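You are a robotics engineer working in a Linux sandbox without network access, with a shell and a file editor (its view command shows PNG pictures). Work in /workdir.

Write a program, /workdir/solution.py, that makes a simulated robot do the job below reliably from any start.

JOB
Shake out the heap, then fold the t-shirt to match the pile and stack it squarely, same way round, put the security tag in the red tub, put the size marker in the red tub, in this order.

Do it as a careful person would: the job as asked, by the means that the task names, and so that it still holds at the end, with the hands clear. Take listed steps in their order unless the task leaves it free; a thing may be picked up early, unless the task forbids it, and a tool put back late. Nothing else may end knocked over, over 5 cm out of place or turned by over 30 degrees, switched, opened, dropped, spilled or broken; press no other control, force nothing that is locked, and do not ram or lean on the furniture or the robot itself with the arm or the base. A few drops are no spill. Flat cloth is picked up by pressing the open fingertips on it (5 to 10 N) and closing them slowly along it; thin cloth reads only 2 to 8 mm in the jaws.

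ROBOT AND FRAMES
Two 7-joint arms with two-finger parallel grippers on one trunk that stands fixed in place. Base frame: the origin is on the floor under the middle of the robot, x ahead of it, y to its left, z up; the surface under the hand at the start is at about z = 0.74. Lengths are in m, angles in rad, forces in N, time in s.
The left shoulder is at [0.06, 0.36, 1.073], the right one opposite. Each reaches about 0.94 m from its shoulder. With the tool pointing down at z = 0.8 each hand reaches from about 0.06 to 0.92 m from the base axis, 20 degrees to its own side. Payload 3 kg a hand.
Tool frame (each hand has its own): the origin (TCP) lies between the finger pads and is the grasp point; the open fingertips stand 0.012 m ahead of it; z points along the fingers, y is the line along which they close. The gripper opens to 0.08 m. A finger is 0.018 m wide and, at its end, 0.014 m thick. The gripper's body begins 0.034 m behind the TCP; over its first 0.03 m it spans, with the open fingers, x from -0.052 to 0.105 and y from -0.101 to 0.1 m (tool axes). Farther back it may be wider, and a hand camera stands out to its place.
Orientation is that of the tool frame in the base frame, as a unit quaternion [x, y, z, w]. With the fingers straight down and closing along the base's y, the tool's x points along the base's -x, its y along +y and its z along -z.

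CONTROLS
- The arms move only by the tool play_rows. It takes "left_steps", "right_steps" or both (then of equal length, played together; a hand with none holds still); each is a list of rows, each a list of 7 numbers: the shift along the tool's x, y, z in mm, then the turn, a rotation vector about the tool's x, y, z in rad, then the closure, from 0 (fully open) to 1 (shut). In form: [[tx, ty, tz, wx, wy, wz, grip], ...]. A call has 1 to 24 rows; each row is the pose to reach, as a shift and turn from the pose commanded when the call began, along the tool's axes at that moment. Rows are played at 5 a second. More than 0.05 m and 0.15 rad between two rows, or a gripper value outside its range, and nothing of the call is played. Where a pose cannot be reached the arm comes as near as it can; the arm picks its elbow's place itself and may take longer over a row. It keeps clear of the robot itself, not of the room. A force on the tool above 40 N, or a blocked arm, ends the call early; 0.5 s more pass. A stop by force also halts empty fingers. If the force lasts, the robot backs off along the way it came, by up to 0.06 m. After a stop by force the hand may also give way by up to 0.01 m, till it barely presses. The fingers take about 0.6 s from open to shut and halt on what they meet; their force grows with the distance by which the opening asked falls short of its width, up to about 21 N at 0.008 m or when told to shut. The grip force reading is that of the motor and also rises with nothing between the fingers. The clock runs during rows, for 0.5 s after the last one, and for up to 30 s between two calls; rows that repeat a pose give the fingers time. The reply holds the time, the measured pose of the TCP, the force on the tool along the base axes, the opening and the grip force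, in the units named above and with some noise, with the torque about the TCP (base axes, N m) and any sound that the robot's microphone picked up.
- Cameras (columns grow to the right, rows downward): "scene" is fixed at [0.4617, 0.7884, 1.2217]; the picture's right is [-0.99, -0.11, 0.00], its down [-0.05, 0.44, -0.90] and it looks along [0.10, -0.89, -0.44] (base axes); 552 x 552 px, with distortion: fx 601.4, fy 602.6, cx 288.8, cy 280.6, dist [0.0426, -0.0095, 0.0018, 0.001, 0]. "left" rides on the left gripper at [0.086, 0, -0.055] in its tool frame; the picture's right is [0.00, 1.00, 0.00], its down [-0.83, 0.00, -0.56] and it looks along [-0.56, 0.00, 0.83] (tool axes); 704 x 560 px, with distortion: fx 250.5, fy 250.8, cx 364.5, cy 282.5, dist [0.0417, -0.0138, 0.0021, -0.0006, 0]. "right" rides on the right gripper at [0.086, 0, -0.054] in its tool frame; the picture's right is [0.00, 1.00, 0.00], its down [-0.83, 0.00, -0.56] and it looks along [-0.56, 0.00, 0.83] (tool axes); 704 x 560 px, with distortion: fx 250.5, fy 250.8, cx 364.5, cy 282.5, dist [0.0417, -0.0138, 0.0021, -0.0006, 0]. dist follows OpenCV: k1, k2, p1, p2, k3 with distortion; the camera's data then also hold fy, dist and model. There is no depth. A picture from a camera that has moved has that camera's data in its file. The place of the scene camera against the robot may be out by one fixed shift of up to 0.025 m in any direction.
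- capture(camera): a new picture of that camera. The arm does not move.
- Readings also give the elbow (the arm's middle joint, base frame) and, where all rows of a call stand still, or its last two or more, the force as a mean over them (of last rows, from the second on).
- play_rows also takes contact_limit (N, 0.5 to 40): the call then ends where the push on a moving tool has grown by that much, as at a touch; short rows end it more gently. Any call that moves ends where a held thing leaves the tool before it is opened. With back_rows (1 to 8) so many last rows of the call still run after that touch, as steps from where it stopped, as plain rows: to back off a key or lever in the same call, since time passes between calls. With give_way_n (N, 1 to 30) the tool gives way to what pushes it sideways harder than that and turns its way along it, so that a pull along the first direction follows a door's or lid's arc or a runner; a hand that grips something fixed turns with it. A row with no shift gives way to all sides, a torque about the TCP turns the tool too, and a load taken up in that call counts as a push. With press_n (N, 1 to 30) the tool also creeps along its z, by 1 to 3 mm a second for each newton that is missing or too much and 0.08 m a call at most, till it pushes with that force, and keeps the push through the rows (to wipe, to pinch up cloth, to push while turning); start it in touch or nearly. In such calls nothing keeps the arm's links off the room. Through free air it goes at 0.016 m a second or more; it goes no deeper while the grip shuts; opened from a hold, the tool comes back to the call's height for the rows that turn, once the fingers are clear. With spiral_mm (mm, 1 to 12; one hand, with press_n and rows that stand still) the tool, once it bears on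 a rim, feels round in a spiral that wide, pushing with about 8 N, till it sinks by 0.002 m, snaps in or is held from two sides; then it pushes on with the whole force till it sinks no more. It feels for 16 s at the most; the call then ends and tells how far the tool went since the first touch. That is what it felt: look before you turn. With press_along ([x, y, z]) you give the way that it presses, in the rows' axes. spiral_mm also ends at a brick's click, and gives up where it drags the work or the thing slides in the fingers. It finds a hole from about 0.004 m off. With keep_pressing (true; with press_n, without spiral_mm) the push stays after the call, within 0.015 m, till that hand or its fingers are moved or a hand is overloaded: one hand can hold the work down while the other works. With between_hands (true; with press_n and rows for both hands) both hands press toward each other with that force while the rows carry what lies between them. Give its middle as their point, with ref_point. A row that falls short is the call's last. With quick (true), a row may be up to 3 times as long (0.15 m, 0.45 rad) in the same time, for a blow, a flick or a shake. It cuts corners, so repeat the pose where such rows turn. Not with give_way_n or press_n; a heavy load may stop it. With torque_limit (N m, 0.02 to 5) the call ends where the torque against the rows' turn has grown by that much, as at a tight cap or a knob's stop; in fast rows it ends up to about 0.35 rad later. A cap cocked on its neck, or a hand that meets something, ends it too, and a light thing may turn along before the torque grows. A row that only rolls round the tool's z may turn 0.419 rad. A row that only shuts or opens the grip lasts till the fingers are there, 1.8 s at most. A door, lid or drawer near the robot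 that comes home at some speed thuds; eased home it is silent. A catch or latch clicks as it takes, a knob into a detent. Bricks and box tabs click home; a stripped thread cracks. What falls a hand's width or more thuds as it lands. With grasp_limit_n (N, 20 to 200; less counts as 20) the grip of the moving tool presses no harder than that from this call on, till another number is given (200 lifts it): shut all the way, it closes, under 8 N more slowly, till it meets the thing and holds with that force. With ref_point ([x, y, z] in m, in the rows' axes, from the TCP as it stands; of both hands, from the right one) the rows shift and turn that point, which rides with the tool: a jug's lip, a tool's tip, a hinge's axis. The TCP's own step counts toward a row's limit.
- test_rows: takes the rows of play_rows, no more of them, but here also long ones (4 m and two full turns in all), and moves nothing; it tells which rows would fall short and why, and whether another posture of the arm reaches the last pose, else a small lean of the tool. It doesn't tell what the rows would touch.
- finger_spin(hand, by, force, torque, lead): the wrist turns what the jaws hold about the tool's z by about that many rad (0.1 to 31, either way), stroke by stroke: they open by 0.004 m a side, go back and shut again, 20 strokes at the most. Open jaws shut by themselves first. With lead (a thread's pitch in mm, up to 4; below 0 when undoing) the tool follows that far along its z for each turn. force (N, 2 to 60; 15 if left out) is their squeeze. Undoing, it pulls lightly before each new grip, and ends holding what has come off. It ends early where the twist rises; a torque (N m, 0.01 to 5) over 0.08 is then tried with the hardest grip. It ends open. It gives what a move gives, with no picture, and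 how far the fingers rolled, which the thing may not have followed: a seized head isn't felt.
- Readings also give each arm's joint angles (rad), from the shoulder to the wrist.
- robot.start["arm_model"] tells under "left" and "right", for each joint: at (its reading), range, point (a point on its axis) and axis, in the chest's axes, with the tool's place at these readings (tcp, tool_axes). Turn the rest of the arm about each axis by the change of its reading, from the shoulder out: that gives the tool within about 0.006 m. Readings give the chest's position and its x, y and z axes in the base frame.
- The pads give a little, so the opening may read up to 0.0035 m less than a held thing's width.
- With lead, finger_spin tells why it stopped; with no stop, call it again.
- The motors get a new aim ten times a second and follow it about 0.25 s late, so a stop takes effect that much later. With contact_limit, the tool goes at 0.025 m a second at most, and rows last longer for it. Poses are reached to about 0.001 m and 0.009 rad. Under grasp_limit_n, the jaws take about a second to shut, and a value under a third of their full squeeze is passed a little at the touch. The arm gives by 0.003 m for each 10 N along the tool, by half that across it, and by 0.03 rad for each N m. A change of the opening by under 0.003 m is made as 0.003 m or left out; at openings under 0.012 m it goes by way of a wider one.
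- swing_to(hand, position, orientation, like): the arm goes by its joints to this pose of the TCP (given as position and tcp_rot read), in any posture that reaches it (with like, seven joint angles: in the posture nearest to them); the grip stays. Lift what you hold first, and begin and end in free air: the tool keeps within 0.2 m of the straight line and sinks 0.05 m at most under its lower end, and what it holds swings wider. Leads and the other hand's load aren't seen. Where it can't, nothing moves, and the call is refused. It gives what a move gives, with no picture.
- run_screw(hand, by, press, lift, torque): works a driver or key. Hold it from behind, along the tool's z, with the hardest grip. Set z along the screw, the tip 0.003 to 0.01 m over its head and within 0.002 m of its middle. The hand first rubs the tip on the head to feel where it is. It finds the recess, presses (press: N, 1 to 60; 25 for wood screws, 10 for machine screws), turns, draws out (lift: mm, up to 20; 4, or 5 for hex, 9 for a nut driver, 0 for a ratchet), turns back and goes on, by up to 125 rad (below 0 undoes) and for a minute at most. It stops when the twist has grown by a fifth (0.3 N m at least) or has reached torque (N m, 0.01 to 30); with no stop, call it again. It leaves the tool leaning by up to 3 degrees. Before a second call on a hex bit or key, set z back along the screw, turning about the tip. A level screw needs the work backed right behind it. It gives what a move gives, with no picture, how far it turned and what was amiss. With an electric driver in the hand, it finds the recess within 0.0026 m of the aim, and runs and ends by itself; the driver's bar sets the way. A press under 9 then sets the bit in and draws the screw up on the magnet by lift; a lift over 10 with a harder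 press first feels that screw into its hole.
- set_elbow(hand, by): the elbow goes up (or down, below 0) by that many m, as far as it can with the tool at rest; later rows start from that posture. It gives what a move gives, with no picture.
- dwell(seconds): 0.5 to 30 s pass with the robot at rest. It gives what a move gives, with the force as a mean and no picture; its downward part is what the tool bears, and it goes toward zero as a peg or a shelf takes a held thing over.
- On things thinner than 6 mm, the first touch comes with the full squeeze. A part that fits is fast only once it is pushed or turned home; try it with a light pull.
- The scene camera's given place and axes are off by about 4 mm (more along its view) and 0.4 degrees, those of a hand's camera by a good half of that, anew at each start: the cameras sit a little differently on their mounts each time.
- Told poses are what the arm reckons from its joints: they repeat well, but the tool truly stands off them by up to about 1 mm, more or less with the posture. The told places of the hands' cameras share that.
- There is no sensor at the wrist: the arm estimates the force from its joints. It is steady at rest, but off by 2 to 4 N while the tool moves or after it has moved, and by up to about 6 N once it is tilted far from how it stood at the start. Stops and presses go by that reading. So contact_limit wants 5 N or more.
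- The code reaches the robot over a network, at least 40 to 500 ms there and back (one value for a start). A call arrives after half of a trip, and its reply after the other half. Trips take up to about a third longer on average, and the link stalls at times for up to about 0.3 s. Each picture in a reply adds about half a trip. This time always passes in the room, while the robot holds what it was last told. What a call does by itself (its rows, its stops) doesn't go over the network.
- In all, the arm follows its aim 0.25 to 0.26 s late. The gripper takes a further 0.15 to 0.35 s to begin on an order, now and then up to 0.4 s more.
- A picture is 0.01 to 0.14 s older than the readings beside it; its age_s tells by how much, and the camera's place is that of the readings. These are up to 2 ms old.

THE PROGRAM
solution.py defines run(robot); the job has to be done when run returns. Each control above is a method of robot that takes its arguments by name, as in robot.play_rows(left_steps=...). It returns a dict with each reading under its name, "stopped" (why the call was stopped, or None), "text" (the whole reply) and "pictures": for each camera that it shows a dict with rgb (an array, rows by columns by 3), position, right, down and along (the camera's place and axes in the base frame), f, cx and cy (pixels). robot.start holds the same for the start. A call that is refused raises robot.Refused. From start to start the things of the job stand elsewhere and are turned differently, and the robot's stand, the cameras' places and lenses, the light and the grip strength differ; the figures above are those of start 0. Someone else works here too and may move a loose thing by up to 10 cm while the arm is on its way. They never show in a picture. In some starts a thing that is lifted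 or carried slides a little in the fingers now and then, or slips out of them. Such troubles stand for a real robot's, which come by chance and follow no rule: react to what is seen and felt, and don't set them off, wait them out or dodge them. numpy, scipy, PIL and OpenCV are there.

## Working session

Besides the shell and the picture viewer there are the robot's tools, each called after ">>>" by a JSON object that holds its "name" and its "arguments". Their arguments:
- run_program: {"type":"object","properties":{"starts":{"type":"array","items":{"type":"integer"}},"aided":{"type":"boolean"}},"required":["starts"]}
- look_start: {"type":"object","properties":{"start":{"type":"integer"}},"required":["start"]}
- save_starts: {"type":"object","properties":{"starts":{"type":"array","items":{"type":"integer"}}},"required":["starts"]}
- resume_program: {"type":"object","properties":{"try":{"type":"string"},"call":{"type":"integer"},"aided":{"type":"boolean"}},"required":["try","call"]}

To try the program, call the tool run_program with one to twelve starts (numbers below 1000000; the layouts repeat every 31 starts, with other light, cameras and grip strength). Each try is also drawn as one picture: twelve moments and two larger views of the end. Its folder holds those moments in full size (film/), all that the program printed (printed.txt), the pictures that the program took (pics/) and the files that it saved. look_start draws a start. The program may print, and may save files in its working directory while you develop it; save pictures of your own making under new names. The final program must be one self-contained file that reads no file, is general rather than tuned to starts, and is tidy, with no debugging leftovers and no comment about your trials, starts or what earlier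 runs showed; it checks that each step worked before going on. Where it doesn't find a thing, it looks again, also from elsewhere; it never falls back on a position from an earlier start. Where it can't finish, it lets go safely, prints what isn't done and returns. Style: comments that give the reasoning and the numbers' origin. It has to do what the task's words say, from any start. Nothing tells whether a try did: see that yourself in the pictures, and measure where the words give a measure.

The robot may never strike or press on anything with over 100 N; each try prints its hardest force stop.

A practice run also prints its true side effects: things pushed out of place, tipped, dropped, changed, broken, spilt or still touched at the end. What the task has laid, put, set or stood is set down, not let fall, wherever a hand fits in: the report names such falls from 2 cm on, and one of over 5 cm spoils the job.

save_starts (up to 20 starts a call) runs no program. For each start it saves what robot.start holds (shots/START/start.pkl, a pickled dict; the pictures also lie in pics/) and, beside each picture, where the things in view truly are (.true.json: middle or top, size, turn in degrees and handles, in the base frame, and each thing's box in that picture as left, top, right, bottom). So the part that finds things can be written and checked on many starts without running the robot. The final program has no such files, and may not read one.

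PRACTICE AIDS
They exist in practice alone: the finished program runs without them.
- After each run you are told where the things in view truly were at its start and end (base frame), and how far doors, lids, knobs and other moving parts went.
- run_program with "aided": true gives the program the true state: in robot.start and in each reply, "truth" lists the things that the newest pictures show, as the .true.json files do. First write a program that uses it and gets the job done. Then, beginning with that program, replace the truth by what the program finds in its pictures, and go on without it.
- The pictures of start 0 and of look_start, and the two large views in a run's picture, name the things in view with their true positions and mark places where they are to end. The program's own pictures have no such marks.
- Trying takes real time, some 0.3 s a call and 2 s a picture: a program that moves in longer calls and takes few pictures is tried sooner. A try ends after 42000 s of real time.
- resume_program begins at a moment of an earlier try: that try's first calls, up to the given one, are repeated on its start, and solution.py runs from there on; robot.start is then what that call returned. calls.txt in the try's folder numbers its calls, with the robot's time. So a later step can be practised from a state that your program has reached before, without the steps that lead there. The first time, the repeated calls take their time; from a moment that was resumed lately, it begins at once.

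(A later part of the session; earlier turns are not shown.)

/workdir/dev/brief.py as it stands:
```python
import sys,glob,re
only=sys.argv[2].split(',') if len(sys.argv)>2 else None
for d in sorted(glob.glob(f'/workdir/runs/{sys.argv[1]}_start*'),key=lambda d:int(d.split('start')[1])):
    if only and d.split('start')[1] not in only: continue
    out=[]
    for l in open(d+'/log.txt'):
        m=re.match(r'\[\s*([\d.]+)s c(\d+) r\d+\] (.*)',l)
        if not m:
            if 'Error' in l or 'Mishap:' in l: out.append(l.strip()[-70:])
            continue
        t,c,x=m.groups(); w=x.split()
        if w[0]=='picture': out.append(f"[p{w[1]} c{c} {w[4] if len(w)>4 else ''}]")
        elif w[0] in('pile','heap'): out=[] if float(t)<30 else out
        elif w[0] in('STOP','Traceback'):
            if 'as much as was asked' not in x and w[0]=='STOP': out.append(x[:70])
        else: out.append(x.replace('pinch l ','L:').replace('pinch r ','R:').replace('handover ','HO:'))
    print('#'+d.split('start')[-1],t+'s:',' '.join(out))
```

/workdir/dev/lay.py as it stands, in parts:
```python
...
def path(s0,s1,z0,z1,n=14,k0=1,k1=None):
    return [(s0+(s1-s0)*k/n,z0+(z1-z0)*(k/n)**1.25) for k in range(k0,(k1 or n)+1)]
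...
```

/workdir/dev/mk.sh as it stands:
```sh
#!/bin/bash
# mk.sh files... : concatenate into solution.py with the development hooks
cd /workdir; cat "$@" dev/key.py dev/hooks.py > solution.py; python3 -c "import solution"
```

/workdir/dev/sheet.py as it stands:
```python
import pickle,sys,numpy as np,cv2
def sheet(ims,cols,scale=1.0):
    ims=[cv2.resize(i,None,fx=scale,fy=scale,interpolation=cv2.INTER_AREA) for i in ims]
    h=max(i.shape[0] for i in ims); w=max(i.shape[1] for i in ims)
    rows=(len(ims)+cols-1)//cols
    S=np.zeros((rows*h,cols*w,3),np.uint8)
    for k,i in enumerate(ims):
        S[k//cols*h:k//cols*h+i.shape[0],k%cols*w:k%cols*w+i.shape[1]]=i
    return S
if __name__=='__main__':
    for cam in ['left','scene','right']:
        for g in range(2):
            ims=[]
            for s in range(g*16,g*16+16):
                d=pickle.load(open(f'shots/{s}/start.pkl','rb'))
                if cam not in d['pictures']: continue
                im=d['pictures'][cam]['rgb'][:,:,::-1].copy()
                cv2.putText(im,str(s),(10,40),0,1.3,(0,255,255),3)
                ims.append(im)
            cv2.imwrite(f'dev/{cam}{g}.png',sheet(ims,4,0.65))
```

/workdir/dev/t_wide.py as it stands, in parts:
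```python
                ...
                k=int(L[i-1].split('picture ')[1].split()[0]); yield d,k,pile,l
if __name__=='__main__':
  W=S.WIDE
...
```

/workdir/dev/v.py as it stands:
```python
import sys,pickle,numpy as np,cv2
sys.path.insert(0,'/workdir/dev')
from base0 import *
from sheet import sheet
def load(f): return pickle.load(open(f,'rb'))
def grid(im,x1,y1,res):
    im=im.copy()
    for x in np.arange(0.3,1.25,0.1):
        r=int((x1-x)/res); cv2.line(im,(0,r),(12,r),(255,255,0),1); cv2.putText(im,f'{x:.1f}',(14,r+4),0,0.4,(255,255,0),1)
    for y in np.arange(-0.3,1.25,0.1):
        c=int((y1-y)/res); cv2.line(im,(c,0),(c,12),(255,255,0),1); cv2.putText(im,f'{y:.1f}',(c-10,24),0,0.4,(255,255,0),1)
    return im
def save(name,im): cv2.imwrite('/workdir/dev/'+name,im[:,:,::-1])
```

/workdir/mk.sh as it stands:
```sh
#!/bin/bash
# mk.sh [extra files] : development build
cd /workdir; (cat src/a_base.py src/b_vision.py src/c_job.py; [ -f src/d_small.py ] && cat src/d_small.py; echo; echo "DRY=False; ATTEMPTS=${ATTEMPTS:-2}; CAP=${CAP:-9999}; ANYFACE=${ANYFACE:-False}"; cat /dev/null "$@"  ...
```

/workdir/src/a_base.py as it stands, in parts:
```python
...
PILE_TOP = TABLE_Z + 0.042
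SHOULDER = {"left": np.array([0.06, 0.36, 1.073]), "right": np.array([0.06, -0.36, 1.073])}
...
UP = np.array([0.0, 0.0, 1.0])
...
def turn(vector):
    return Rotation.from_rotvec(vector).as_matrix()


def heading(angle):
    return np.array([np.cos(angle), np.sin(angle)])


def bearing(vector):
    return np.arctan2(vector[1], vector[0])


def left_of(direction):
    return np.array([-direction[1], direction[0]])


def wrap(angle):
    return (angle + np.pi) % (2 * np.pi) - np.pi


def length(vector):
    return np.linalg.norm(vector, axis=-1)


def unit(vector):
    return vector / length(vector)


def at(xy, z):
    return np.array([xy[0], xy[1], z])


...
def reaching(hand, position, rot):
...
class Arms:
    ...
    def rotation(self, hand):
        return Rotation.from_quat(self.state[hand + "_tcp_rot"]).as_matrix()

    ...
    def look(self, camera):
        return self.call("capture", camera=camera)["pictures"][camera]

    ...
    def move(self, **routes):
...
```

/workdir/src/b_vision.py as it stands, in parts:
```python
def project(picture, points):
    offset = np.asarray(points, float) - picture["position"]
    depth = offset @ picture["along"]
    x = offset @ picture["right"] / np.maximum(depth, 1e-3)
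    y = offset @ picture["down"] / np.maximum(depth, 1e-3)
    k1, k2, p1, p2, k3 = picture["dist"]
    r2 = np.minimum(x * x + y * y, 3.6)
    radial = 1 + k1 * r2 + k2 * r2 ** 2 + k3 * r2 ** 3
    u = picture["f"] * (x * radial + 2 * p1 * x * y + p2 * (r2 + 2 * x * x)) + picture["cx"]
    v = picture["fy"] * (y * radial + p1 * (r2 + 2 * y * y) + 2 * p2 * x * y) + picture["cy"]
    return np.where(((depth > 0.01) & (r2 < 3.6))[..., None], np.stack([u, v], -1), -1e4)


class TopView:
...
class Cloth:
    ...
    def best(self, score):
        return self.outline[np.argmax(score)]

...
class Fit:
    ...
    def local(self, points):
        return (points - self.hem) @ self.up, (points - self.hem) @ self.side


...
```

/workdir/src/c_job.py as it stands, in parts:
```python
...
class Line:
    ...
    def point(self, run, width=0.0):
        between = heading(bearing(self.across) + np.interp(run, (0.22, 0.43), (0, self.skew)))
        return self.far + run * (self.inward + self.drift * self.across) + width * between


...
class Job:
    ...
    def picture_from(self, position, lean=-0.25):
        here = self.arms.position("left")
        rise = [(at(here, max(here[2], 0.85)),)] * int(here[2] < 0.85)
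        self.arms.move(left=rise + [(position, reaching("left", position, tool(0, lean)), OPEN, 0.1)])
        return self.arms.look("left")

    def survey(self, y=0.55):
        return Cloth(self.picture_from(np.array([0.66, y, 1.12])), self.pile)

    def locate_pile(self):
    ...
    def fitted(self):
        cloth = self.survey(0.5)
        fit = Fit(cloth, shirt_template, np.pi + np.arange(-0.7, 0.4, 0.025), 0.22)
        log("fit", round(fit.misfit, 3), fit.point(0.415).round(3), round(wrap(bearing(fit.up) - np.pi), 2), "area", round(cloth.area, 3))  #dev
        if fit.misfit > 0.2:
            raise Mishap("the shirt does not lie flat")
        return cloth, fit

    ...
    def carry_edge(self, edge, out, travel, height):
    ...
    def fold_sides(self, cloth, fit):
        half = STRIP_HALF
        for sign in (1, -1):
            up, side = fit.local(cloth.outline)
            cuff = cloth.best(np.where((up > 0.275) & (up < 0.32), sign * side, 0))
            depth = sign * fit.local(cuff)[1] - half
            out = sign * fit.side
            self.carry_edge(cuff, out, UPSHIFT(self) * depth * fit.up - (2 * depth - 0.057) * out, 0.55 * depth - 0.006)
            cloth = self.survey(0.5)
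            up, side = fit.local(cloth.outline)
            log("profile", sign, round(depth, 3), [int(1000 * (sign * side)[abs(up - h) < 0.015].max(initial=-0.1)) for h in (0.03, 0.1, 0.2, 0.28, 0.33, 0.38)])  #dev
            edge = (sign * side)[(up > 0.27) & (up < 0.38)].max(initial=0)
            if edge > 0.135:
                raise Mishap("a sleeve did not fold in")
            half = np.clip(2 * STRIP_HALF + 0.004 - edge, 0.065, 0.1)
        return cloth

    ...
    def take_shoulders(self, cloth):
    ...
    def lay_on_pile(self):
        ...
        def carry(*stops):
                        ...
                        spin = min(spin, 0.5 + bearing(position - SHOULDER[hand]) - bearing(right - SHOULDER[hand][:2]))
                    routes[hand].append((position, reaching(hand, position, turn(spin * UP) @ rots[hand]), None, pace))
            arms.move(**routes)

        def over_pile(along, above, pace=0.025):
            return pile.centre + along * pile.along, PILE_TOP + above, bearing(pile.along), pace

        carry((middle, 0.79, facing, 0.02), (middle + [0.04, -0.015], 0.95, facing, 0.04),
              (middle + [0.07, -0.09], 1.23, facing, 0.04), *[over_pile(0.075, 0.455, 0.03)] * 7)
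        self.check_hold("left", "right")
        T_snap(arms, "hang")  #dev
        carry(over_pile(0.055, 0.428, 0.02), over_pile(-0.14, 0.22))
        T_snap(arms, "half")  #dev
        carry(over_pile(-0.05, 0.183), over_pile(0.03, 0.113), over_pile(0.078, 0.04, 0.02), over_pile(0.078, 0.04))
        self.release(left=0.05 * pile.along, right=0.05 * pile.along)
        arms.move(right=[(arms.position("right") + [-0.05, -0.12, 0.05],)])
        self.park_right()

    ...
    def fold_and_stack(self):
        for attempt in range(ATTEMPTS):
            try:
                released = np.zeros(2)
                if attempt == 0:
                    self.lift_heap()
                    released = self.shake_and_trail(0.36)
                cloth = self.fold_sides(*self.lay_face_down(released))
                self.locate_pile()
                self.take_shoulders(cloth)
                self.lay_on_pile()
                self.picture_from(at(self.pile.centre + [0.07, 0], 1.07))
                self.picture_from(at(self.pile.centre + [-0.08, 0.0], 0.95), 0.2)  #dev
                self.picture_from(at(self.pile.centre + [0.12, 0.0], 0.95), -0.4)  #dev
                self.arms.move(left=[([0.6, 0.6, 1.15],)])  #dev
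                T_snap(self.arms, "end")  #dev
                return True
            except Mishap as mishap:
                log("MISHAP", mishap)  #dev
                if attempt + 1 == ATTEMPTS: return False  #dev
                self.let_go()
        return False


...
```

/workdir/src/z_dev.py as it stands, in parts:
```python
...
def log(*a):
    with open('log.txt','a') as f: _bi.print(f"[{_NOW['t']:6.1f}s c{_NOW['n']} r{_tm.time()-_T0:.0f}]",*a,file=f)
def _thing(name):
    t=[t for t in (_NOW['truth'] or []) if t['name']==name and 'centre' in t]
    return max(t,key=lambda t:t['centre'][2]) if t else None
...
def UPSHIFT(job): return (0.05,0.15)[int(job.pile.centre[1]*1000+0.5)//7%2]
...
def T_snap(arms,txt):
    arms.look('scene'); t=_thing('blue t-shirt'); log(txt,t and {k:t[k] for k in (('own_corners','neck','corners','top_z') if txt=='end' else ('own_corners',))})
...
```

View /workdir/dev/o.png

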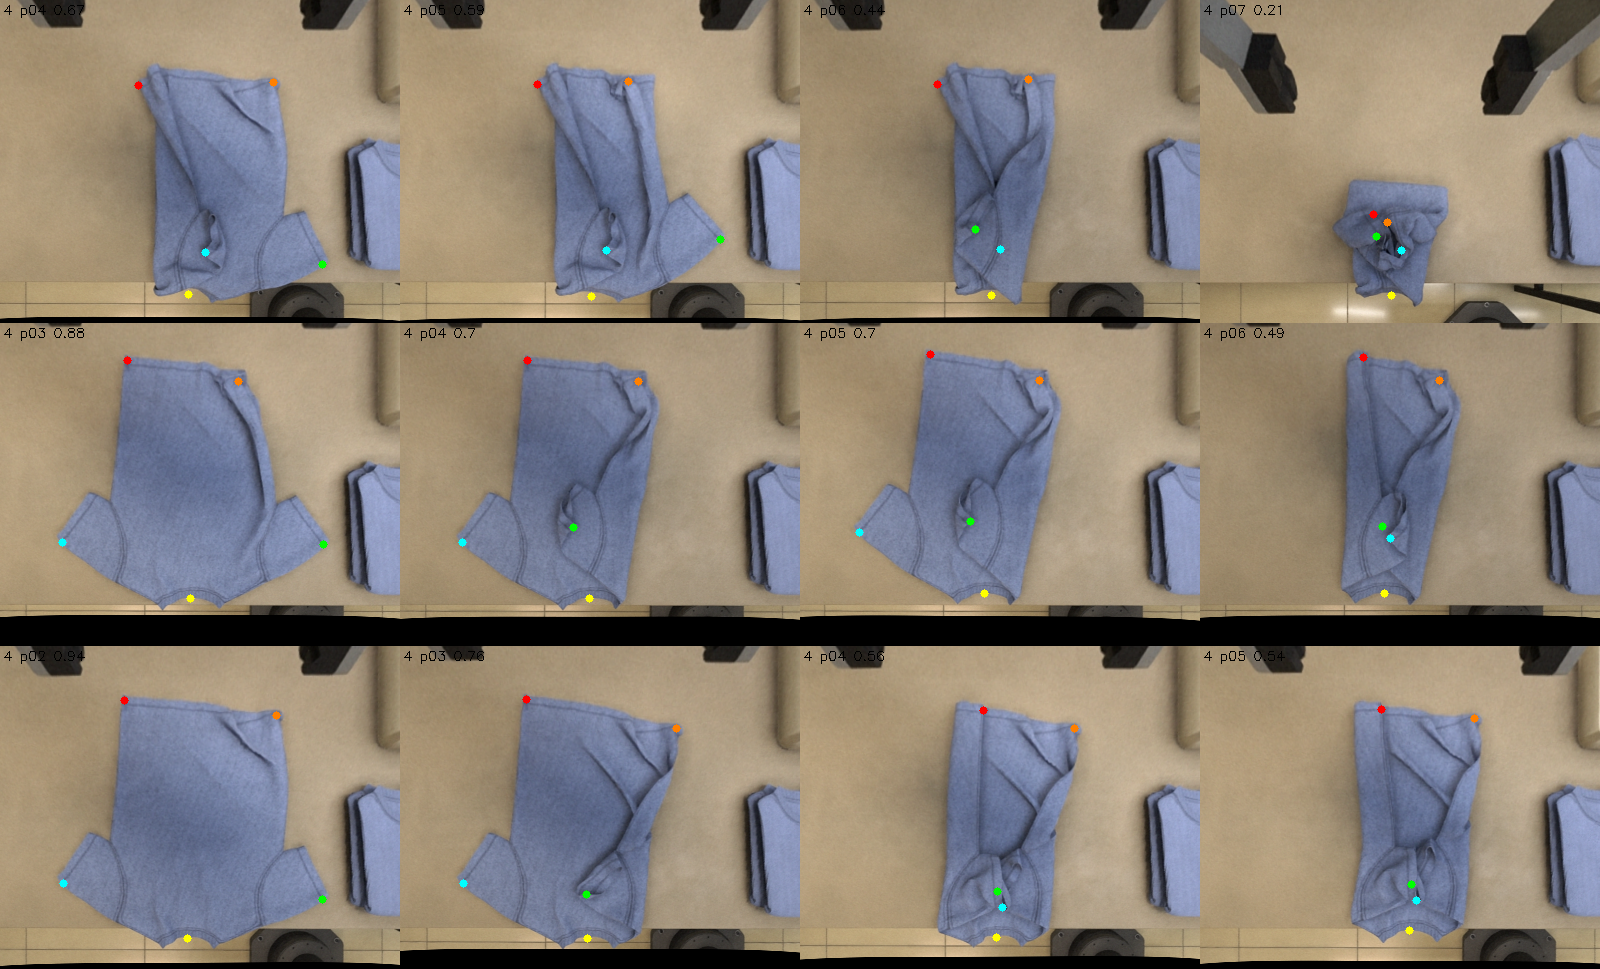

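```bash
cd /workdir && python3 dev/brief.py 030 1,3,4,11,24,26,9,14 | sed 's/.*seams/seams/' | cut -c1-900; for s in 1 3 4 11 24 26 9 14; do grep -n "picture" runs/030_start$s/log.txt | awk '{print $(NF-5), $(NF-4)}' >/dev/null; python3 - <<E
import re
L=open('/workdir/runs/030_start$s/log.txt').read().split('\n')
k=[i for i,l in enumerate(L) if 'seams' in l][-1]
print($s,[re.search(r'picture (\d+)',l).group(1) for l in L[:k] if 'picture' in l][-3:], [l[l.index(']')+2:] for l in L if '] fit' in l])
E
done
```

```text
seams 0.013 0.058 h0-right neck [0.441 0.554] shoulder 1 0.202 [0.32 0.24] shoulder -1 0.187 [ 0.35 -0.19] L:s2:1 g2.5 [p11 c77 0.74] profile 1 0.15 [158, 129, 107, 105, 105, 108] L:s3:3 g5.6 [p12 c84 0.56] profile -1 0.105 [101, 138, 72, 64, 63, 61] [p13 c86 0.56] strip 0.007 -0.34 0.187 [0.439 0.441] [0.481 0.581] stroke [0.52 0.48] [-0.01 -0.02] 0.26 [p14 c90 0.57] strip 0.008 -0.13 0.189 [0.442 0.4  ] [0.452 0.548] R:s3:7 g4.2 L:n:6/s2:6 g1.7 [p15 c98 0.11] hang {'own_corners': [[0.706, 0.137, 0.816], [0.726, -0.007, 0.853], [0.659, 0.085, 1.171], [0.663, 0.206, 1.082]]} [p16 c100 0.32] half {'own_corners': [[0.673, 0.155, 0.789], [0.628, 0.007, 0.783], [0.445, 0.104, 0.935], [0.462, 0.213, 0.845]]} [p17 c107 0.3] [p18 c109 0.3] [p19 c111 0.3] [p20 c113 0.3] end {'own_corners': [[0.677, 0.159, 0.785], [0.623, 0.006, 0.783], [0.632, 0.059, 0.785], [0.539, 0.182, 0.75]], 'neck': [0.693
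seams 0.08 0.056 h0-left neck [0.432 0.511] shoulder 1 0.207 [0.34 0.23] shoulder -1 0.191 [ 0.33 -0.23] L:s3:6 g2.2 [p15 c91 0.75] profile 1 0.114 [93, 89, 98, 98, 106, 112] L:s2:2 g3.0 [p16 c98 0.59] profile -1 0.148 [112, 145, 95, 93, 98, 102] [p17 c100 0.59] strip 0.116 -0.19 0.233 [0.442 0.399] [0.466 0.589] R:s3:7 g4.1 L:n:8 g3.7 [p18 c108 0.13] hang {'own_corners': [[0.763, 0.127, 0.868], [0.662, 0.241, 0.843], [0.677, 0.295, 1.145], [0.692, 0.082, 1.197]]} [p19 c110 0.33] half {'own_corners': [[0.67, 0.088, 0.782], [0.615, 0.269, 0.798], [0.462, 0.254, 0.91], [0.483, 0.041, 0.964]]} [p20 c117 0.32] [p21 c119 0.32] [p22 c121 0.32] [p23 c123 0.32] end {'own_corners': [[0.668, 0.092, 0.773], [0.611, 0.275, 0.785], [0.612, 0.273, 0.782], [0.691, 0.139, 0.784]], 'neck': [0.676, 0.202, 0.784], 'corners': [[0.456, 0.262, 0.774], [0.553, 0.046, 0.785], [0.687, 0.095, 0.81], [0.666, 0.307
seams 0.019 0.076 h0-right neck [0.431 0.529] shoulder 1 0.199 [0.33 0.24] shoulder -1 0.201 [ 0.35 -0.21] L:s2:1 g2.0 [p12 c79 0.83] profile 1 0.147 [155, 139, 107, 107, 109, 108] L:s3:4 g3.1 [p13 c86 0.59] profile -1 0.123 [89, 85, 76, 64, 59, 54] [p14 c88 0.59] strip 0.029 -0.19 0.201 [0.42  0.387] [0.44  0.545] stroke [0.49 0.44] [0.02 0.02] 0.11 [p15 c92 0.59] strip 0.032 -0.22 0.202 [0.438 0.409] [0.456 0.571] R:s3:7 g3.4 L:n:6 g2.0 [p16 c100 0.1] hang {'own_corners': [[0.672, 0.181, 0.814], [0.735, 0.105, 0.846], [0.639, 0.151, 1.161], [0.675, 0.254, 1.087]]} [p17 c102 0.31] half {'own_corners': [[0.661, 0.199, 0.799], [0.645, 0.122, 0.801], [0.425, 0.145, 0.924], [0.469, 0.245, 0.855]]} [p18 c109 0.28] [p19 c111 0.28] [p20 c113 0.28] [p21 c115 0.28] end {'own_corners': [[0.664, 0.199, 0.793], [0.644, 0.129, 0.785], [0.613, 0.163, 0.791], [0.535, 0.237, 0.794]], 'neck': [0.671, 0.
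seams 0.014 0.048 h0-right neck [0.432 0.523] shoulder 1 0.2 [0.33 0.22] shoulder -1 0.195 [ 0.32 -0.24] L:n:4 g3.5 STOP stopped in row 3 (left hand): the force on the tool passed its li MISHAP stopped in row 3 (left hand): the force on the tool passed its limit at 46 N (the readings are from after the stop); the commanded pose is now the measured one
seams 0.074 0.052 h0-left neck [0.416 0.527] shoulder 1 0.209 [0.33 0.24] shoulder -1 0.199 [ 0.35 -0.2 ] L:s3:0 g1.8 [p15 c88 0.77] profile 1 0.145 [98, 98, 98, 99, 105, 107] L:s2:3 g2.4 [p16 c95 0.58] profile -1 0.116 [95, 150, 90, 66, 62, 59] [p17 c97 0.58] strip 0.036 -0.13 0.205 [0.414 0.386] [0.424 0.55 ] stroke [0.49 0.45] [0.03 0.02] 0.05 [p18 c101 0.59] strip 0.038 -0.13 0.207 [0.432 0.4  ] [0.442 0.564] R:s2:7 g2.8 L:n:7 g2.4 [p19 c109 0.12] hang {'own_corners': [[0.777, 0.088, 0.854], [0.694, 0.257, 0.832], [0.635, 0.14, 1.128], [0.652, 0.122, 1.156]]} [p20 c111 0.34] half {'own_corners': [[0.683, 0.093, 0.791], [0.629, 0.232, 0.777], [0.432, 0.113, 0.89], [0.442, 0.094, 0.918]]} [p21 c118 0.3] [p22 c120 0.3] [p23 c122 0.3] [p24 c124 0.3] end {'own_corners': [[0.684, 0.095, 0.792], [0.629, 0.234, 0.772], [0.583, 0.123, 0.798], [0.606, 0.114, 0.788]], 'neck': [0.686, 0.153, 0.7
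seams 0.011 0.052 h0-right neck [0.421 0.521] shoulder 1 0.207 [0.32 0.24] shoulder -1 0.194 [ 0.35 -0.2 ] L:s2:1 g0.0 L:s2:1 g0.0 MISHAP a sleeve could not be pinched
seams 0.092 0.075 h0-left neck [0.449 0.556] shoulder 1 0.215 [0.33 0.24] shoulder -1 0.189 [ 0.35 -0.19] L:s3:1 g2.6 [p12 c79 0.68] profile 1 0.142 [93, 94, 92, 95, 104, 108] L:s2:4 g3.4 [p13 c86 0.52] profile -1 0.108 [-18, 143, 83, 63, 61, 59] [p14 c88 0.52] strip 0.025 -0.28 0.204 [0.425 0.426] [0.473 0.582] stroke [0.51 0.47] [ 0.01 -0.01] 0.2 [p15 c92 0.51] strip 0.027 -0.16 0.207 [0.44  0.402] [0.464 0.564] R:s2:7 g2.4 L:s3:7 g2.9 [p16 c100 0.13] hang {'own_corners': [[0.674, 0.153, 0.852], [0.713, 0.254, 0.85], [0.655, 0.156, 1.144], [0.642, 0.162, 1.167]]} [p17 c102 0.35] half {'own_corners': [[0.628, 0.13, 0.792], [0.6, 0.284, 0.742], [0.444, 0.161, 0.909], [0.428, 0.166, 0.93]]} [p18 c109 0.31] [p19 c111 0.31] [p20 c113 0.31] [p21 c115 0.31] end {'own_corners': [[0.628, 0.131, 0.789], [0.6, 0.284, 0.742], [0.608, 0.161, 0.79], [0.603, 0.147, 0.799]], 'neck': [0.665, 0.149, 0.7
seams 0.016 0.065 h0-right neck [0.428 0.53 ] shoulder 1 0.205 [0.33 0.24] shoulder -1 0.19 [ 0.35 -0.2 ] L:s2:1 g2.7 [p13 c84 0.77] profile 1 0.145 [144, 143, 104, 100, 104, 106] L:s3:3 g2.7 [p14 c91 0.57] profile -1 0.109 [82, 84, 80, 69, 70, 70] [p15 c93 0.57] strip 0.02 -0.22 0.202 [0.424 0.413] [0.458 0.569] stroke [0.5  0.46] [ 0.01 -0.  ] 0.14 [p16 c97 0.57] strip 0.021 -0.13 0.202 [0.438 0.402] [0.46  0.562] R:s3:7 g3.7 L:s2:7 g3.4 [p17 c105 0.11] hang {'own_corners': [[0.672, 0.041, 0.835], [0.748, -0.029, 0.856], [0.66, 0.046, 1.166], [0.711, 0.139, 1.146]]} [p18 c107 0.32] half {'own_corners': [[0.654, 0.048, 0.797], [0.635, -0.08, 0.743], [0.448, 0.038, 0.927], [0.491, 0.136, 0.908]]} [p19 c114 0.33] [p20 c116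 0.33] [p21 c118 0.33] [p22 c120 0.33] end {'own_corners': [[0.655, 0.049, 0.792], [0.635, -0.08, 0.742], [0.656, 0.01, 0.783], [0.623, 0.118, 0.793]], 'neck': [0.699, 0
1 ['8', '9', '10'] ['fit 0.064 [0.447 0.561] -0.47 area 0.128', 'fit 0.053 [0.455 0.547] -0.37 area 0.13']
3 ['12', '13', '14'] ['fit 0.057 [0.406 0.514] -0.3 area 0.128', 'fit 0.048 [0.414 0.508] -0.22 area 0.136', 'fit 0.041 [0.427 0.505] -0.15 area 0.137', 'fit 0.044 [0.436 0.514] -0.17 area 0.137']
4 ['9', '10', '11'] ['fit 0.062 [0.416 0.536] -0.4 area 0.139', 'fit 0.054 [0.432 0.517] -0.27 area 0.146']
11 ['12', '13', '14'] ['fit 0.071 [0.407 0.535] -0.37 area 0.134', 'fit 0.06 [0.413 0.531] -0.35 area 0.137', 'fit 0.052 [0.412 0.521] -0.27 area 0.142', 'fit 0.053 [0.412 0.521] -0.27 area 0.142', 'fit 0.052 [0.412 0.521] -0.27 area 0.142']
24 ['9', '10', '11'] ['fit 0.064 [0.453 0.557] -0.5 area 0.127', 'fit 0.06 [0.454 0.552] -0.42 area 0.129']
26 ['10', '11', '12'] ['fit 0.047 [0.432 0.536] -0.4 area 0.134', 'fit 0.046 [0.438 0.526] -0.3 area 0.138']
9 ['8', '9', '10'] ['fit 0.065 [0.43  0.536] -0.42 area 0.128', 'fit 0.048 [0.443 0.526] -0.32 area 0.132']
14 ['9', '10', '11'] ['fit 0.052 [0.407 0.527] -0.37 area 0.135', 'fit 0.052 [0.43  0.512] -0.22 area 0.144']
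```

```bash
cd /workdir && python3 dev/tp.py o.png 4 0.0018 030:1:8-9,11-12 030:4:9-10,12-13 030:26:10-11,13-14 030:24:9-10,12-13
```

```text
(no output)
```

View /workdir/dev/o.png

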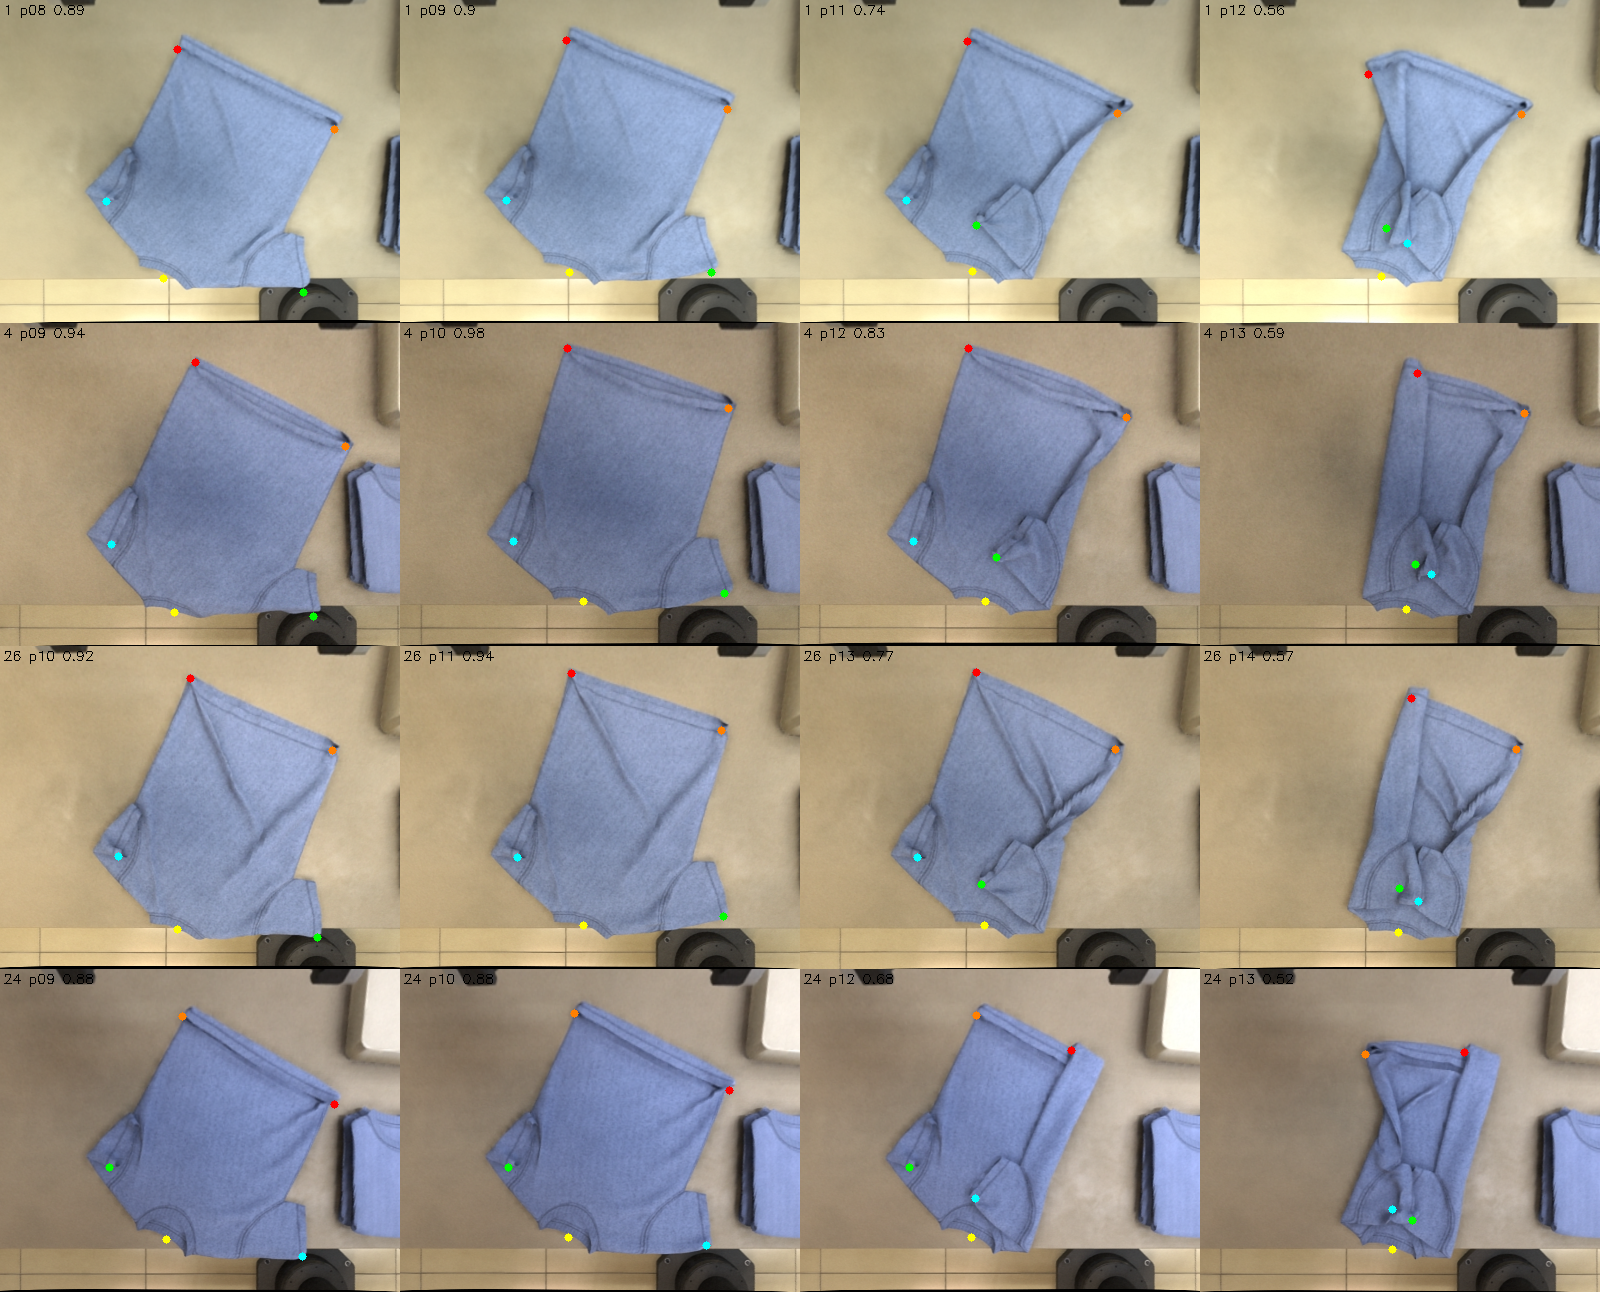

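```bash
cd /workdir
sed -n 55,100p runs/030_start26/calls.txt | cut -c1-110; grep -n "pinch\|picture" runs/030_start26/log.txt | cut -c1-90 | tail -22 | head -14
```

```text
55 131.0 s swing_to
56 132.0 s play_rows
57 132.1 s capture
58 135.3 s play_rows
59 137.8 s play_rows
60 140.6 s play_rows
61 146.9 s play_rows
62 149.3 s play_rows
63 152.9 s play_rows
64 157.0 s play_rows
65 158.2 s play_rows
66 159.4 s play_rows
67 161.4 s play_rows
68 163.0 s play_rows
69 167.6 s swing_to
70 169.8 s play_rows
71 170.0 s capture
72 173.6 s play_rows
73 175.2 s play_rows
74 177.2 s play_rows
75 177.4 s capture
76 180.0 s play_rows
77 180.2 s capture
78 183.1 s play_rows
79 185.6 s play_rows
80 188.5 s play_rows
81 189.8 s play_rows
82 191.8 s play_rows
83 193.4 s play_rows
84 193.6 s capture
85 196.0 s play_rows
86 198.4 s play_rows
87 200.6 s play_rows
88 201.7 s play_rows
89 203.9 s play_rows
90 206.2 s play_rows
91 206.3 s capture
92 208.9 s play_rows
93 209.0 s capture
94 213.4 s play_rows
95 214.6 s play_rows
96 216.8 s play_rows
97 216.9 s capture
98 222.9 s swing_to
99 225.2 s play_rows
100 228.4 s play_rows
16:[ 104.3s c43 r1653] pinch l s3:0 g2.4
18:[ 123.2s c52 r1947] picture 8 left open 0.62 top 0.863
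20:[ 132.0s c57 r1991] picture 9 left open 0.68 top 0.775
22:[ 137.8s c59 r2026] pinch r h1:1 g4.1
23:[ 146.9s c61 r2115] pinch l h0:2 g3.7
24:[ 169.8s c71 r2354] picture 10 left open 0.92 top 0.763
27:[ 177.2s c75 r2395] picture 11 left open 0.94 top 0.763
29:[ 180.0s c77 r2400] picture 12 left open 0.94 top 0.763
33:[ 185.6s c79 r2427] pinch l s2:1 g2.7
34:[ 193.4s c84 r2501] picture 13 left open 0.77 top 0.772
36:[ 198.4s c86 r2539] pinch l s3:3 g2.7
37:[ 206.2s c91 r2615] picture 14 left open 0.57 top 0.779
39:[ 208.9s c93 r2618] picture 15 left open 0.57 top 0.779
43:[ 216.8s c97 r2662] picture 16 left open 0.57 top 0.777
```

```bash
cd /workdir && python3 - <<'E'
import re
s=open('src/c_job.py').read()
s=s.replace("""            self.carry_edge(cuff, out, UPSHIFT(self) * depth * fit.up - (2 * depth - 0.057) * out, 0.55 * depth - 0.006)
            cloth = self.survey(0.5)
            up, side = fit.local(cloth.outline)
""","""            self.carry_edge(cuff, out, 0.1 * depth * fit.up - (2 * depth - 0.057) * out, 0.55 * depth - 0.006)
            cloth = self.survey(0.5)
            up, side = fit.local(cloth.outline)
            corner = cloth.best(np.where(up < 0.1, sign * side - 0.3 * up, -1))
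            if sign * fit.local(corner)[1] > half + 0.03:
                log("corner", np.round(fit.local(corner), 3))  #dev
                self.carry_edge(corner, unit(out - 0.4 * fit.up), fit.point(0.0, sign * (half - 0.055)) - corner, 0.04)
                cloth = self.survey(0.5)
                up, side = fit.local(cloth.outline)
""")
s=s.replace("""                self.locate_pile()
                self.take_shoulders(cloth)""","""                self.locate_pile()
                self.take_shoulders(self.survey(0.5))""")
s=s.replace("""*[over_pile(0.075, 0.455, 0.03)] * 7)""","""*[over_pile(0.06, 0.455, 0.03)] * 7)""")
s=s.replace("carry(over_pile(0.055, 0.428, 0.02), over_pile(-0.14, 0.22))","carry(over_pile(0.04, 0.428, 0.02), over_pile(-0.155, 0.22))")
s=s.replace("carry(over_pile(-0.05, 0.183), over_pile(0.03, 0.113), over_pile(0.078, 0.04, 0.02), over_pile(0.078, 0.04))","carry(over_pile(-0.065, 0.183), over_pile(0.015, 0.113), over_pile(0.068, 0.04, 0.02), over_pile(0.068, 0.04))")
open('src/c_job.py','w').write(s)
E
cat > src/x.py <<'E'

def finish(job):
    job.lay_on_pile()
    job.picture_from(at(job.pile.centre + [0.07, 0], 1.07))
    job.arms.move(left=[([0.6, 0.6, 1.15],)])
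    T_snap(job.arms, "end")
def run(robot):
    job=Job(robot); job.locate_pile()
    cloth=job.fold_sides(*job.fitted())
    job.take_shoulders(cloth)
    finish(job)
E
./mk.sh src/x.py
```

```text
(no output)
```

>>> {"name": "resume_program", "arguments": {"try": "030_start26", "call": 77, "aided": true}}

```text
start 26: the program ran to its end; ended at 287 s after 53 calls; force stops 0; side effects: none; picture: runs/031_start26/film.png
truly, at the start (base frame, m): blue t-shirt middle [0.668, 0.393, 0.77], its own corners (two of the hem, then the upper outer ends) [[0.598, 0.385, 0.742], [0.653, 0.391, 0.741], [0.705, 0.291, 0.741], [0.609, 0.468, 0.741]], the middle of its top edge [0.755, 0.366, 0.744], 20% lying open; security tag middle [0.52, -0.115, 0.749], turned 163.0 degrees; red tub top [0.647, -0.145, 0.743], turned -93.0 degrees; size marker middle [0.513, -0.182, 0.75], turned -146.0 degrees; folded blue t-shirt middle [0.58, 0.041, 0.771], turned -89.0 degrees; folded blue t-shirt middle [0.59, 0.045, 0.75], turned -91.0 degrees; rim block pack middle [0.545, -0.499, 0.802], turned -85.0 degrees; lint sheet pack middle [0.615, -0.499, 0.807], turned -86.0 degrees; red tub middle [0.647, -0.145, 0.762], turned -93.0 degrees; lint sheet pack middle [0.545, -0.582, 0.807], turned -85.0 degrees; display hook middle [0.735, -0.44, 0.807], turned -90.0 degrees; clothes basket middle [0.876, 0.006, 0.765], turned -97.0 degrees; rim block pack middle [0.615, -0.582, 0.802], turned -94.0 degrees; display hook middle [0.735, -0.5, 0.807], turned -90.0 degrees
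truly, at the end (base frame, m): blue t-shirt middle [0.563, 0.035, 0.794], its own corners (two of the hem, then the upper outer ends) [[0.638, 0.049, 0.792], [0.623, -0.087, 0.767], [0.583, 0.042, 0.791], [0.61, 0.08, 0.795]], the middle of its top edge [0.677, 0.047, 0.784], 32% lying open; security tag middle [0.52, -0.115, 0.749], turned 163.0 degrees; red tub top [0.647, -0.145, 0.743], turned -93.0 degrees; size marker middle [0.513, -0.182, 0.75], turned -146.0 degrees; rim block pack middle [0.545, -0.499, 0.802], turned -85.0 degrees; lint sheet pack middle [0.615, -0.499, 0.807], turned -86.0 degrees; red tub middle [0.647, -0.145, 0.762], turned -93.0 degrees; lint sheet pack middle [0.545, -0.582, 0.807], turned -85.0 degrees; rim block pack middle [0.615, -0.582, 0.802], turned -94.0 degrees; display hook middle [0.735, -0.44, 0.807], turned -90.0 degrees; folded blue t-shirt middle [0.58, 0.041, 0.771], turned -89.0 degrees
```

```bash
cd /workdir; cat > dev/seq.py <<'E'
import sys,glob,re; sys.path.insert(0,'/workdir/dev'); sys.path.insert(0,'/workdir')
from v import load,save
import numpy as np,cv2,solution as S
# seq.py run:start[:first] ... : every picture as a 330 px tile (top views for the left camera, shirt-centred crops for the scene)
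COL=[(255,0,0),(255,128,0),(0,255,0),(0,255,255),(255,255,0)]
def tile(f,pile):
    p=load(f); t=[t for t in (p.get('truth') or []) if t['name']=='blue t-shirt']; N=330
    if 'scene' in f or 'right' in f:
        c=np.array([*pile[:2],0.88 if t and t[0]['top_z']>0.9 else 0.78]); uv=S.project(p,c); h=int(p['f']*(0.21 if c[2]>0.8 else 0.17)/np.linalg.norm(c-p['position']))
        im=cv2.resize(cv2.getRectSubPix(p['rgb'],(2*h,2*h),tuple(map(float,uv))),(N,N),interpolation=cv2.INTER_CUBIC)
    else:
        onpile=abs(p['position'][1]-pile[1])<0.1
        c,half,z=(pile[:2],0.165,0.797) if onpile else ((0.63,0.5),0.265,0.745)
        v=S.TopView(p,np.array(c),(half,half),z,2*half/N); im=v.rgb.astype(np.uint8).copy()[:N,:N].copy()
        px=lambda q:tuple(int(k) for k in ((np.array(q[:2])-v.xy[0,0])/v.cell)[::-1])
        if onpile:
            a=S.heading(pile[2]); b=S.left_of(a)
            cv2.polylines(im,[np.array([px(pile[:2]+i*0.1145*a+j*0.0945*b) for i,j in((-1,-1),(-1,1),(1,1),(1,-1))])],True,(255,255,255),1)
            if t: cv2.polylines(im,[np.array([px(q) for q in t[0]['corners']])],True,(255,0,0),1)
        if t:
            for k,q in enumerate(t[0]['own_corners']+[t[0]['neck']]): cv2.circle(im,px(q),3,COL[k],-1)
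        im=im[::-1,::-1].copy()
    cv2.putText(im,f.split('/')[-2].replace('_start',':')+' '+f.split('/')[-1][:3],(3,14),0,0.45,(0,0,0),1); return im
def pile_truth(st):
    import json
    T=[t for f in glob.glob(f'/workdir/shots/{int(st)%31}/pics/*.true.json') for t in (lambda j:j if isinstance(j,list) else j.get('things',j))(json.load(open(f))) if t['name']=='folded blue t-shirt']
    t=max(T,key=lambda t:t['centre'][2]); return np.array([*t['centre'][:2],S.wrap(2*np.radians(t['yaw']+90))/2])
if __name__=='__main__':
    cols=int(sys.argv[1]); ims=[]
    for s in sys.argv[2:]:
        run,sts,*first=s.split(':')
        for st in sts.split(','):
            al=sorted(glob.glob(f'/workdir/runs/{run}_start{st}/p*_*.pkl'))
            if first: al=eval('np.array(al)['+(first[0].replace('~',':') if '~' in first[0] else '['+first[0]+']')+']')
            ims+=[tile(f,pile_truth(st)) for f in al]
            while len(ims)%cols and len(al)>1: ims.append(np.zeros_like(ims[0]))
    while len(ims)%cols: ims.append(np.zeros_like(ims[0]))
    save('o.png',np.vstack([np.hstack(ims[k:k+cols]) for k in range(0,len(ims),cols)]))
E
python3 dev/brief.py 031; python3 dev/seq.py 5 031:26:1~
```

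```text
#26 286.4s: [p1 c2 0.94] [p2 c4 0.94] [p3 c6 0.94] fit 0.047 [0.438 0.526] -0.3 area 0.138 L:s2:1 g2.7 [p4 c13 0.78] corner [0.045 0.147] L:h1:0 g2.7 [p5 c20 0.75] profile 1 0.145 [75, 88, 98, 109, 113, 117] L:s3:4 g2.4 [p6 c27 0.54] corner [ 0.018 -0.106] L:h0:2 g3.1 [p7 c34 0.5] profile -1 0.117 [48, 55, 55, 58, 55, 49] strip 0.028 -0.16 0.205 [0.448 0.382] [0.468 0.546] R:s3:7 g3.1 L:s2:8 g2.0 [p8 c42 0.11] hang {'own_corners': [[0.664, 0.044, 0.831], [0.719, -0.049, 0.839], [0.63, 0.045, 1.145], [0.687, 0.135, 1.143]]} [p9 c44 0.36] half {'own_corners': [[0.636, 0.046, 0.798], [0.622, -0.085, 0.766], [0.416, 0.04, 0.907], [0.478, 0.125, 0.91]]} [p10 c51 0.32] [p11 c53 0.32] end {'own_corners': [[0.638, 0.049, 0.792], [0.623, -0.087, 0.767], [0.583, 0.042, 0.791], [0.61, 0.08, 0.795]], 'neck': [0.677, 0.047, 0.784], 'corners': [[0.466, 0.141, 0.796], [0.475, -0.076, 0.774], [0.629, -0.087, 0.776], [0.658, 0.144, 0.792]], 'top_z': 0.822}
```

View /workdir/dev/o.png

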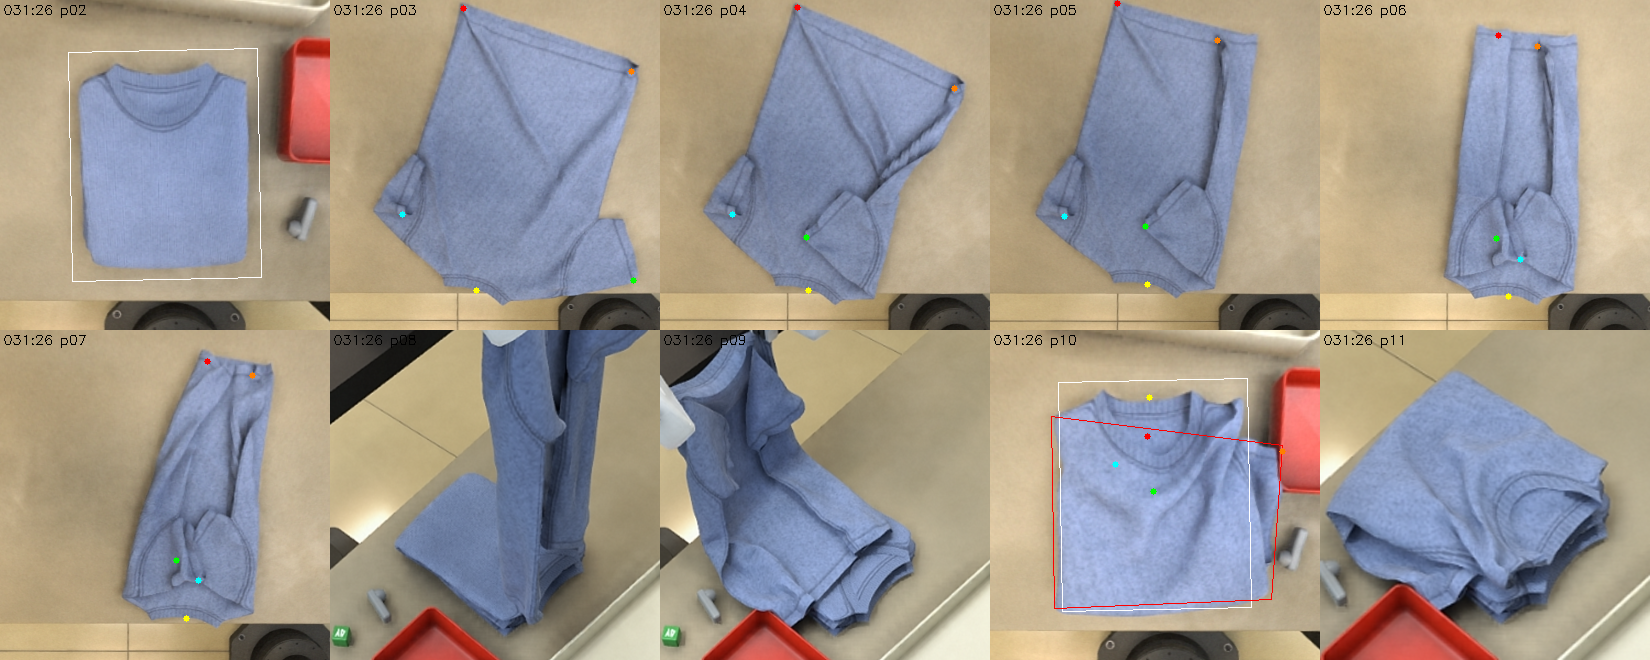

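```bash
cd /workdir
sed -i 's/if sign \* fit.local(corner)\[1\] > half + 0.03:/if sign * fit.local(corner)[1] > 0.125:/' src/c_job.py
cat > src/x.py <<'E'

class Pair:
    def __init__(s,job):
        s.job=job; a=s.a=job.arms; s.pile=job.pile
        s.right, left = a.position("right")[:2], a.position("left")[:2]
        s.width, s.middle, s.facing = length(left - s.right), (left + s.right) / 2, bearing(left - s.right) - np.pi / 2
        s.rots = {hand: a.rotation(hand) for hand in SHOULDER}
    def carry(s,*stops,tilt=0,narrow=0):
        routes = {"left": [], "right": []}
        for xy, z, angle, pace in stops:
            for hand, side in (("left", 1), ("right", -1)):
                position = at(xy + side * (s.width-narrow) / 2 * np.cos(tilt)* left_of(heading(angle)), z-side*s.width/2*np.sin(tilt))
                spin = angle - s.facing
                if hand == "right":
                    spin = min(spin, 0.5 + bearing(position - SHOULDER[hand]) - bearing(s.right - SHOULDER[hand][:2]))
                routes[hand].append((position, reaching(hand, position, turn(spin * UP) @ s.rots[hand]), None, pace))
        s.a.move(**routes)
    def over(s,along,above,pace=0.025,side=0,yaw=0):
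        return s.pile.centre + along * s.pile.along+side*s.pile.across, PILE_TOP + above, bearing(s.pile.along)+yaw, pace
    def lift(s):
        m,f=s.middle,s.facing
        s.carry((m, 0.79, f, 0.02), (m + [0.04, -0.015], 0.95, f, 0.04), (m + [0.07, -0.09], 1.23, f, 0.04), *[s.over(0.06, 0.455, 0.03)] * 7)
    def snap(s,txt):
        s.a.look('scene'); t=_thing('blue t-shirt'); P=s.pile
        log(txt,*[f"{n}({int(1000*(np.array(q[:2])-P.centre)@P.along)},{int(1000*(np.array(q[:2])-P.centre)@P.across)},{int(1000*(q[2]-PILE_TOP))})" for n,q in zip(('h0','h1','s2','s3'),t['own_corners'])] if t else '')
def run(robot):
    job=Job(robot); job.locate_pile()
    cloth=job.fold_sides(*job.fitted())
    job.take_shoulders(cloth)
    p=Pair(job); o=p.over; H=[o(0.06,0.455)]*6
    p.lift(); p.snap('plain')
    p.carry(*H,tilt=0.25); p.snap('right-high')
    p.carry(*H,tilt=-0.25); p.snap('left-high')
    p.carry(*H,narrow=0.03); p.snap('narrow')
    p.carry(*H); p.snap('plain2')
    p.carry(o(0.05,0.455,side=0.05),o(0.05,0.41,0.02,0.05),o(0.05,0.405,0.015,-0.02),o(0.0,0.39,0.02,-0.01),o(-0.155,0.22)); p.snap('sidedrag')
    p.carry(o(-0.05,0.36),*H); p.snap('plain3')
    p.carry(o(-0.01,0.455),o(0.0,0.41,0.02),o(0.09,0.40,0.02),o(0.06,0.40,0.02),o(-0.155,0.22)); p.snap('fwddrag')
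    p.carry(o(-0.05,0.36),*H)
    p.carry(*H[:3],o(0.04,0.428,0.02),o(-0.06,0.33),tilt=0.25); p.carry(o(-0.155,0.22)); p.snap('tiltland')
E
./mk.sh src/x.py
```

```text
(no output)
```

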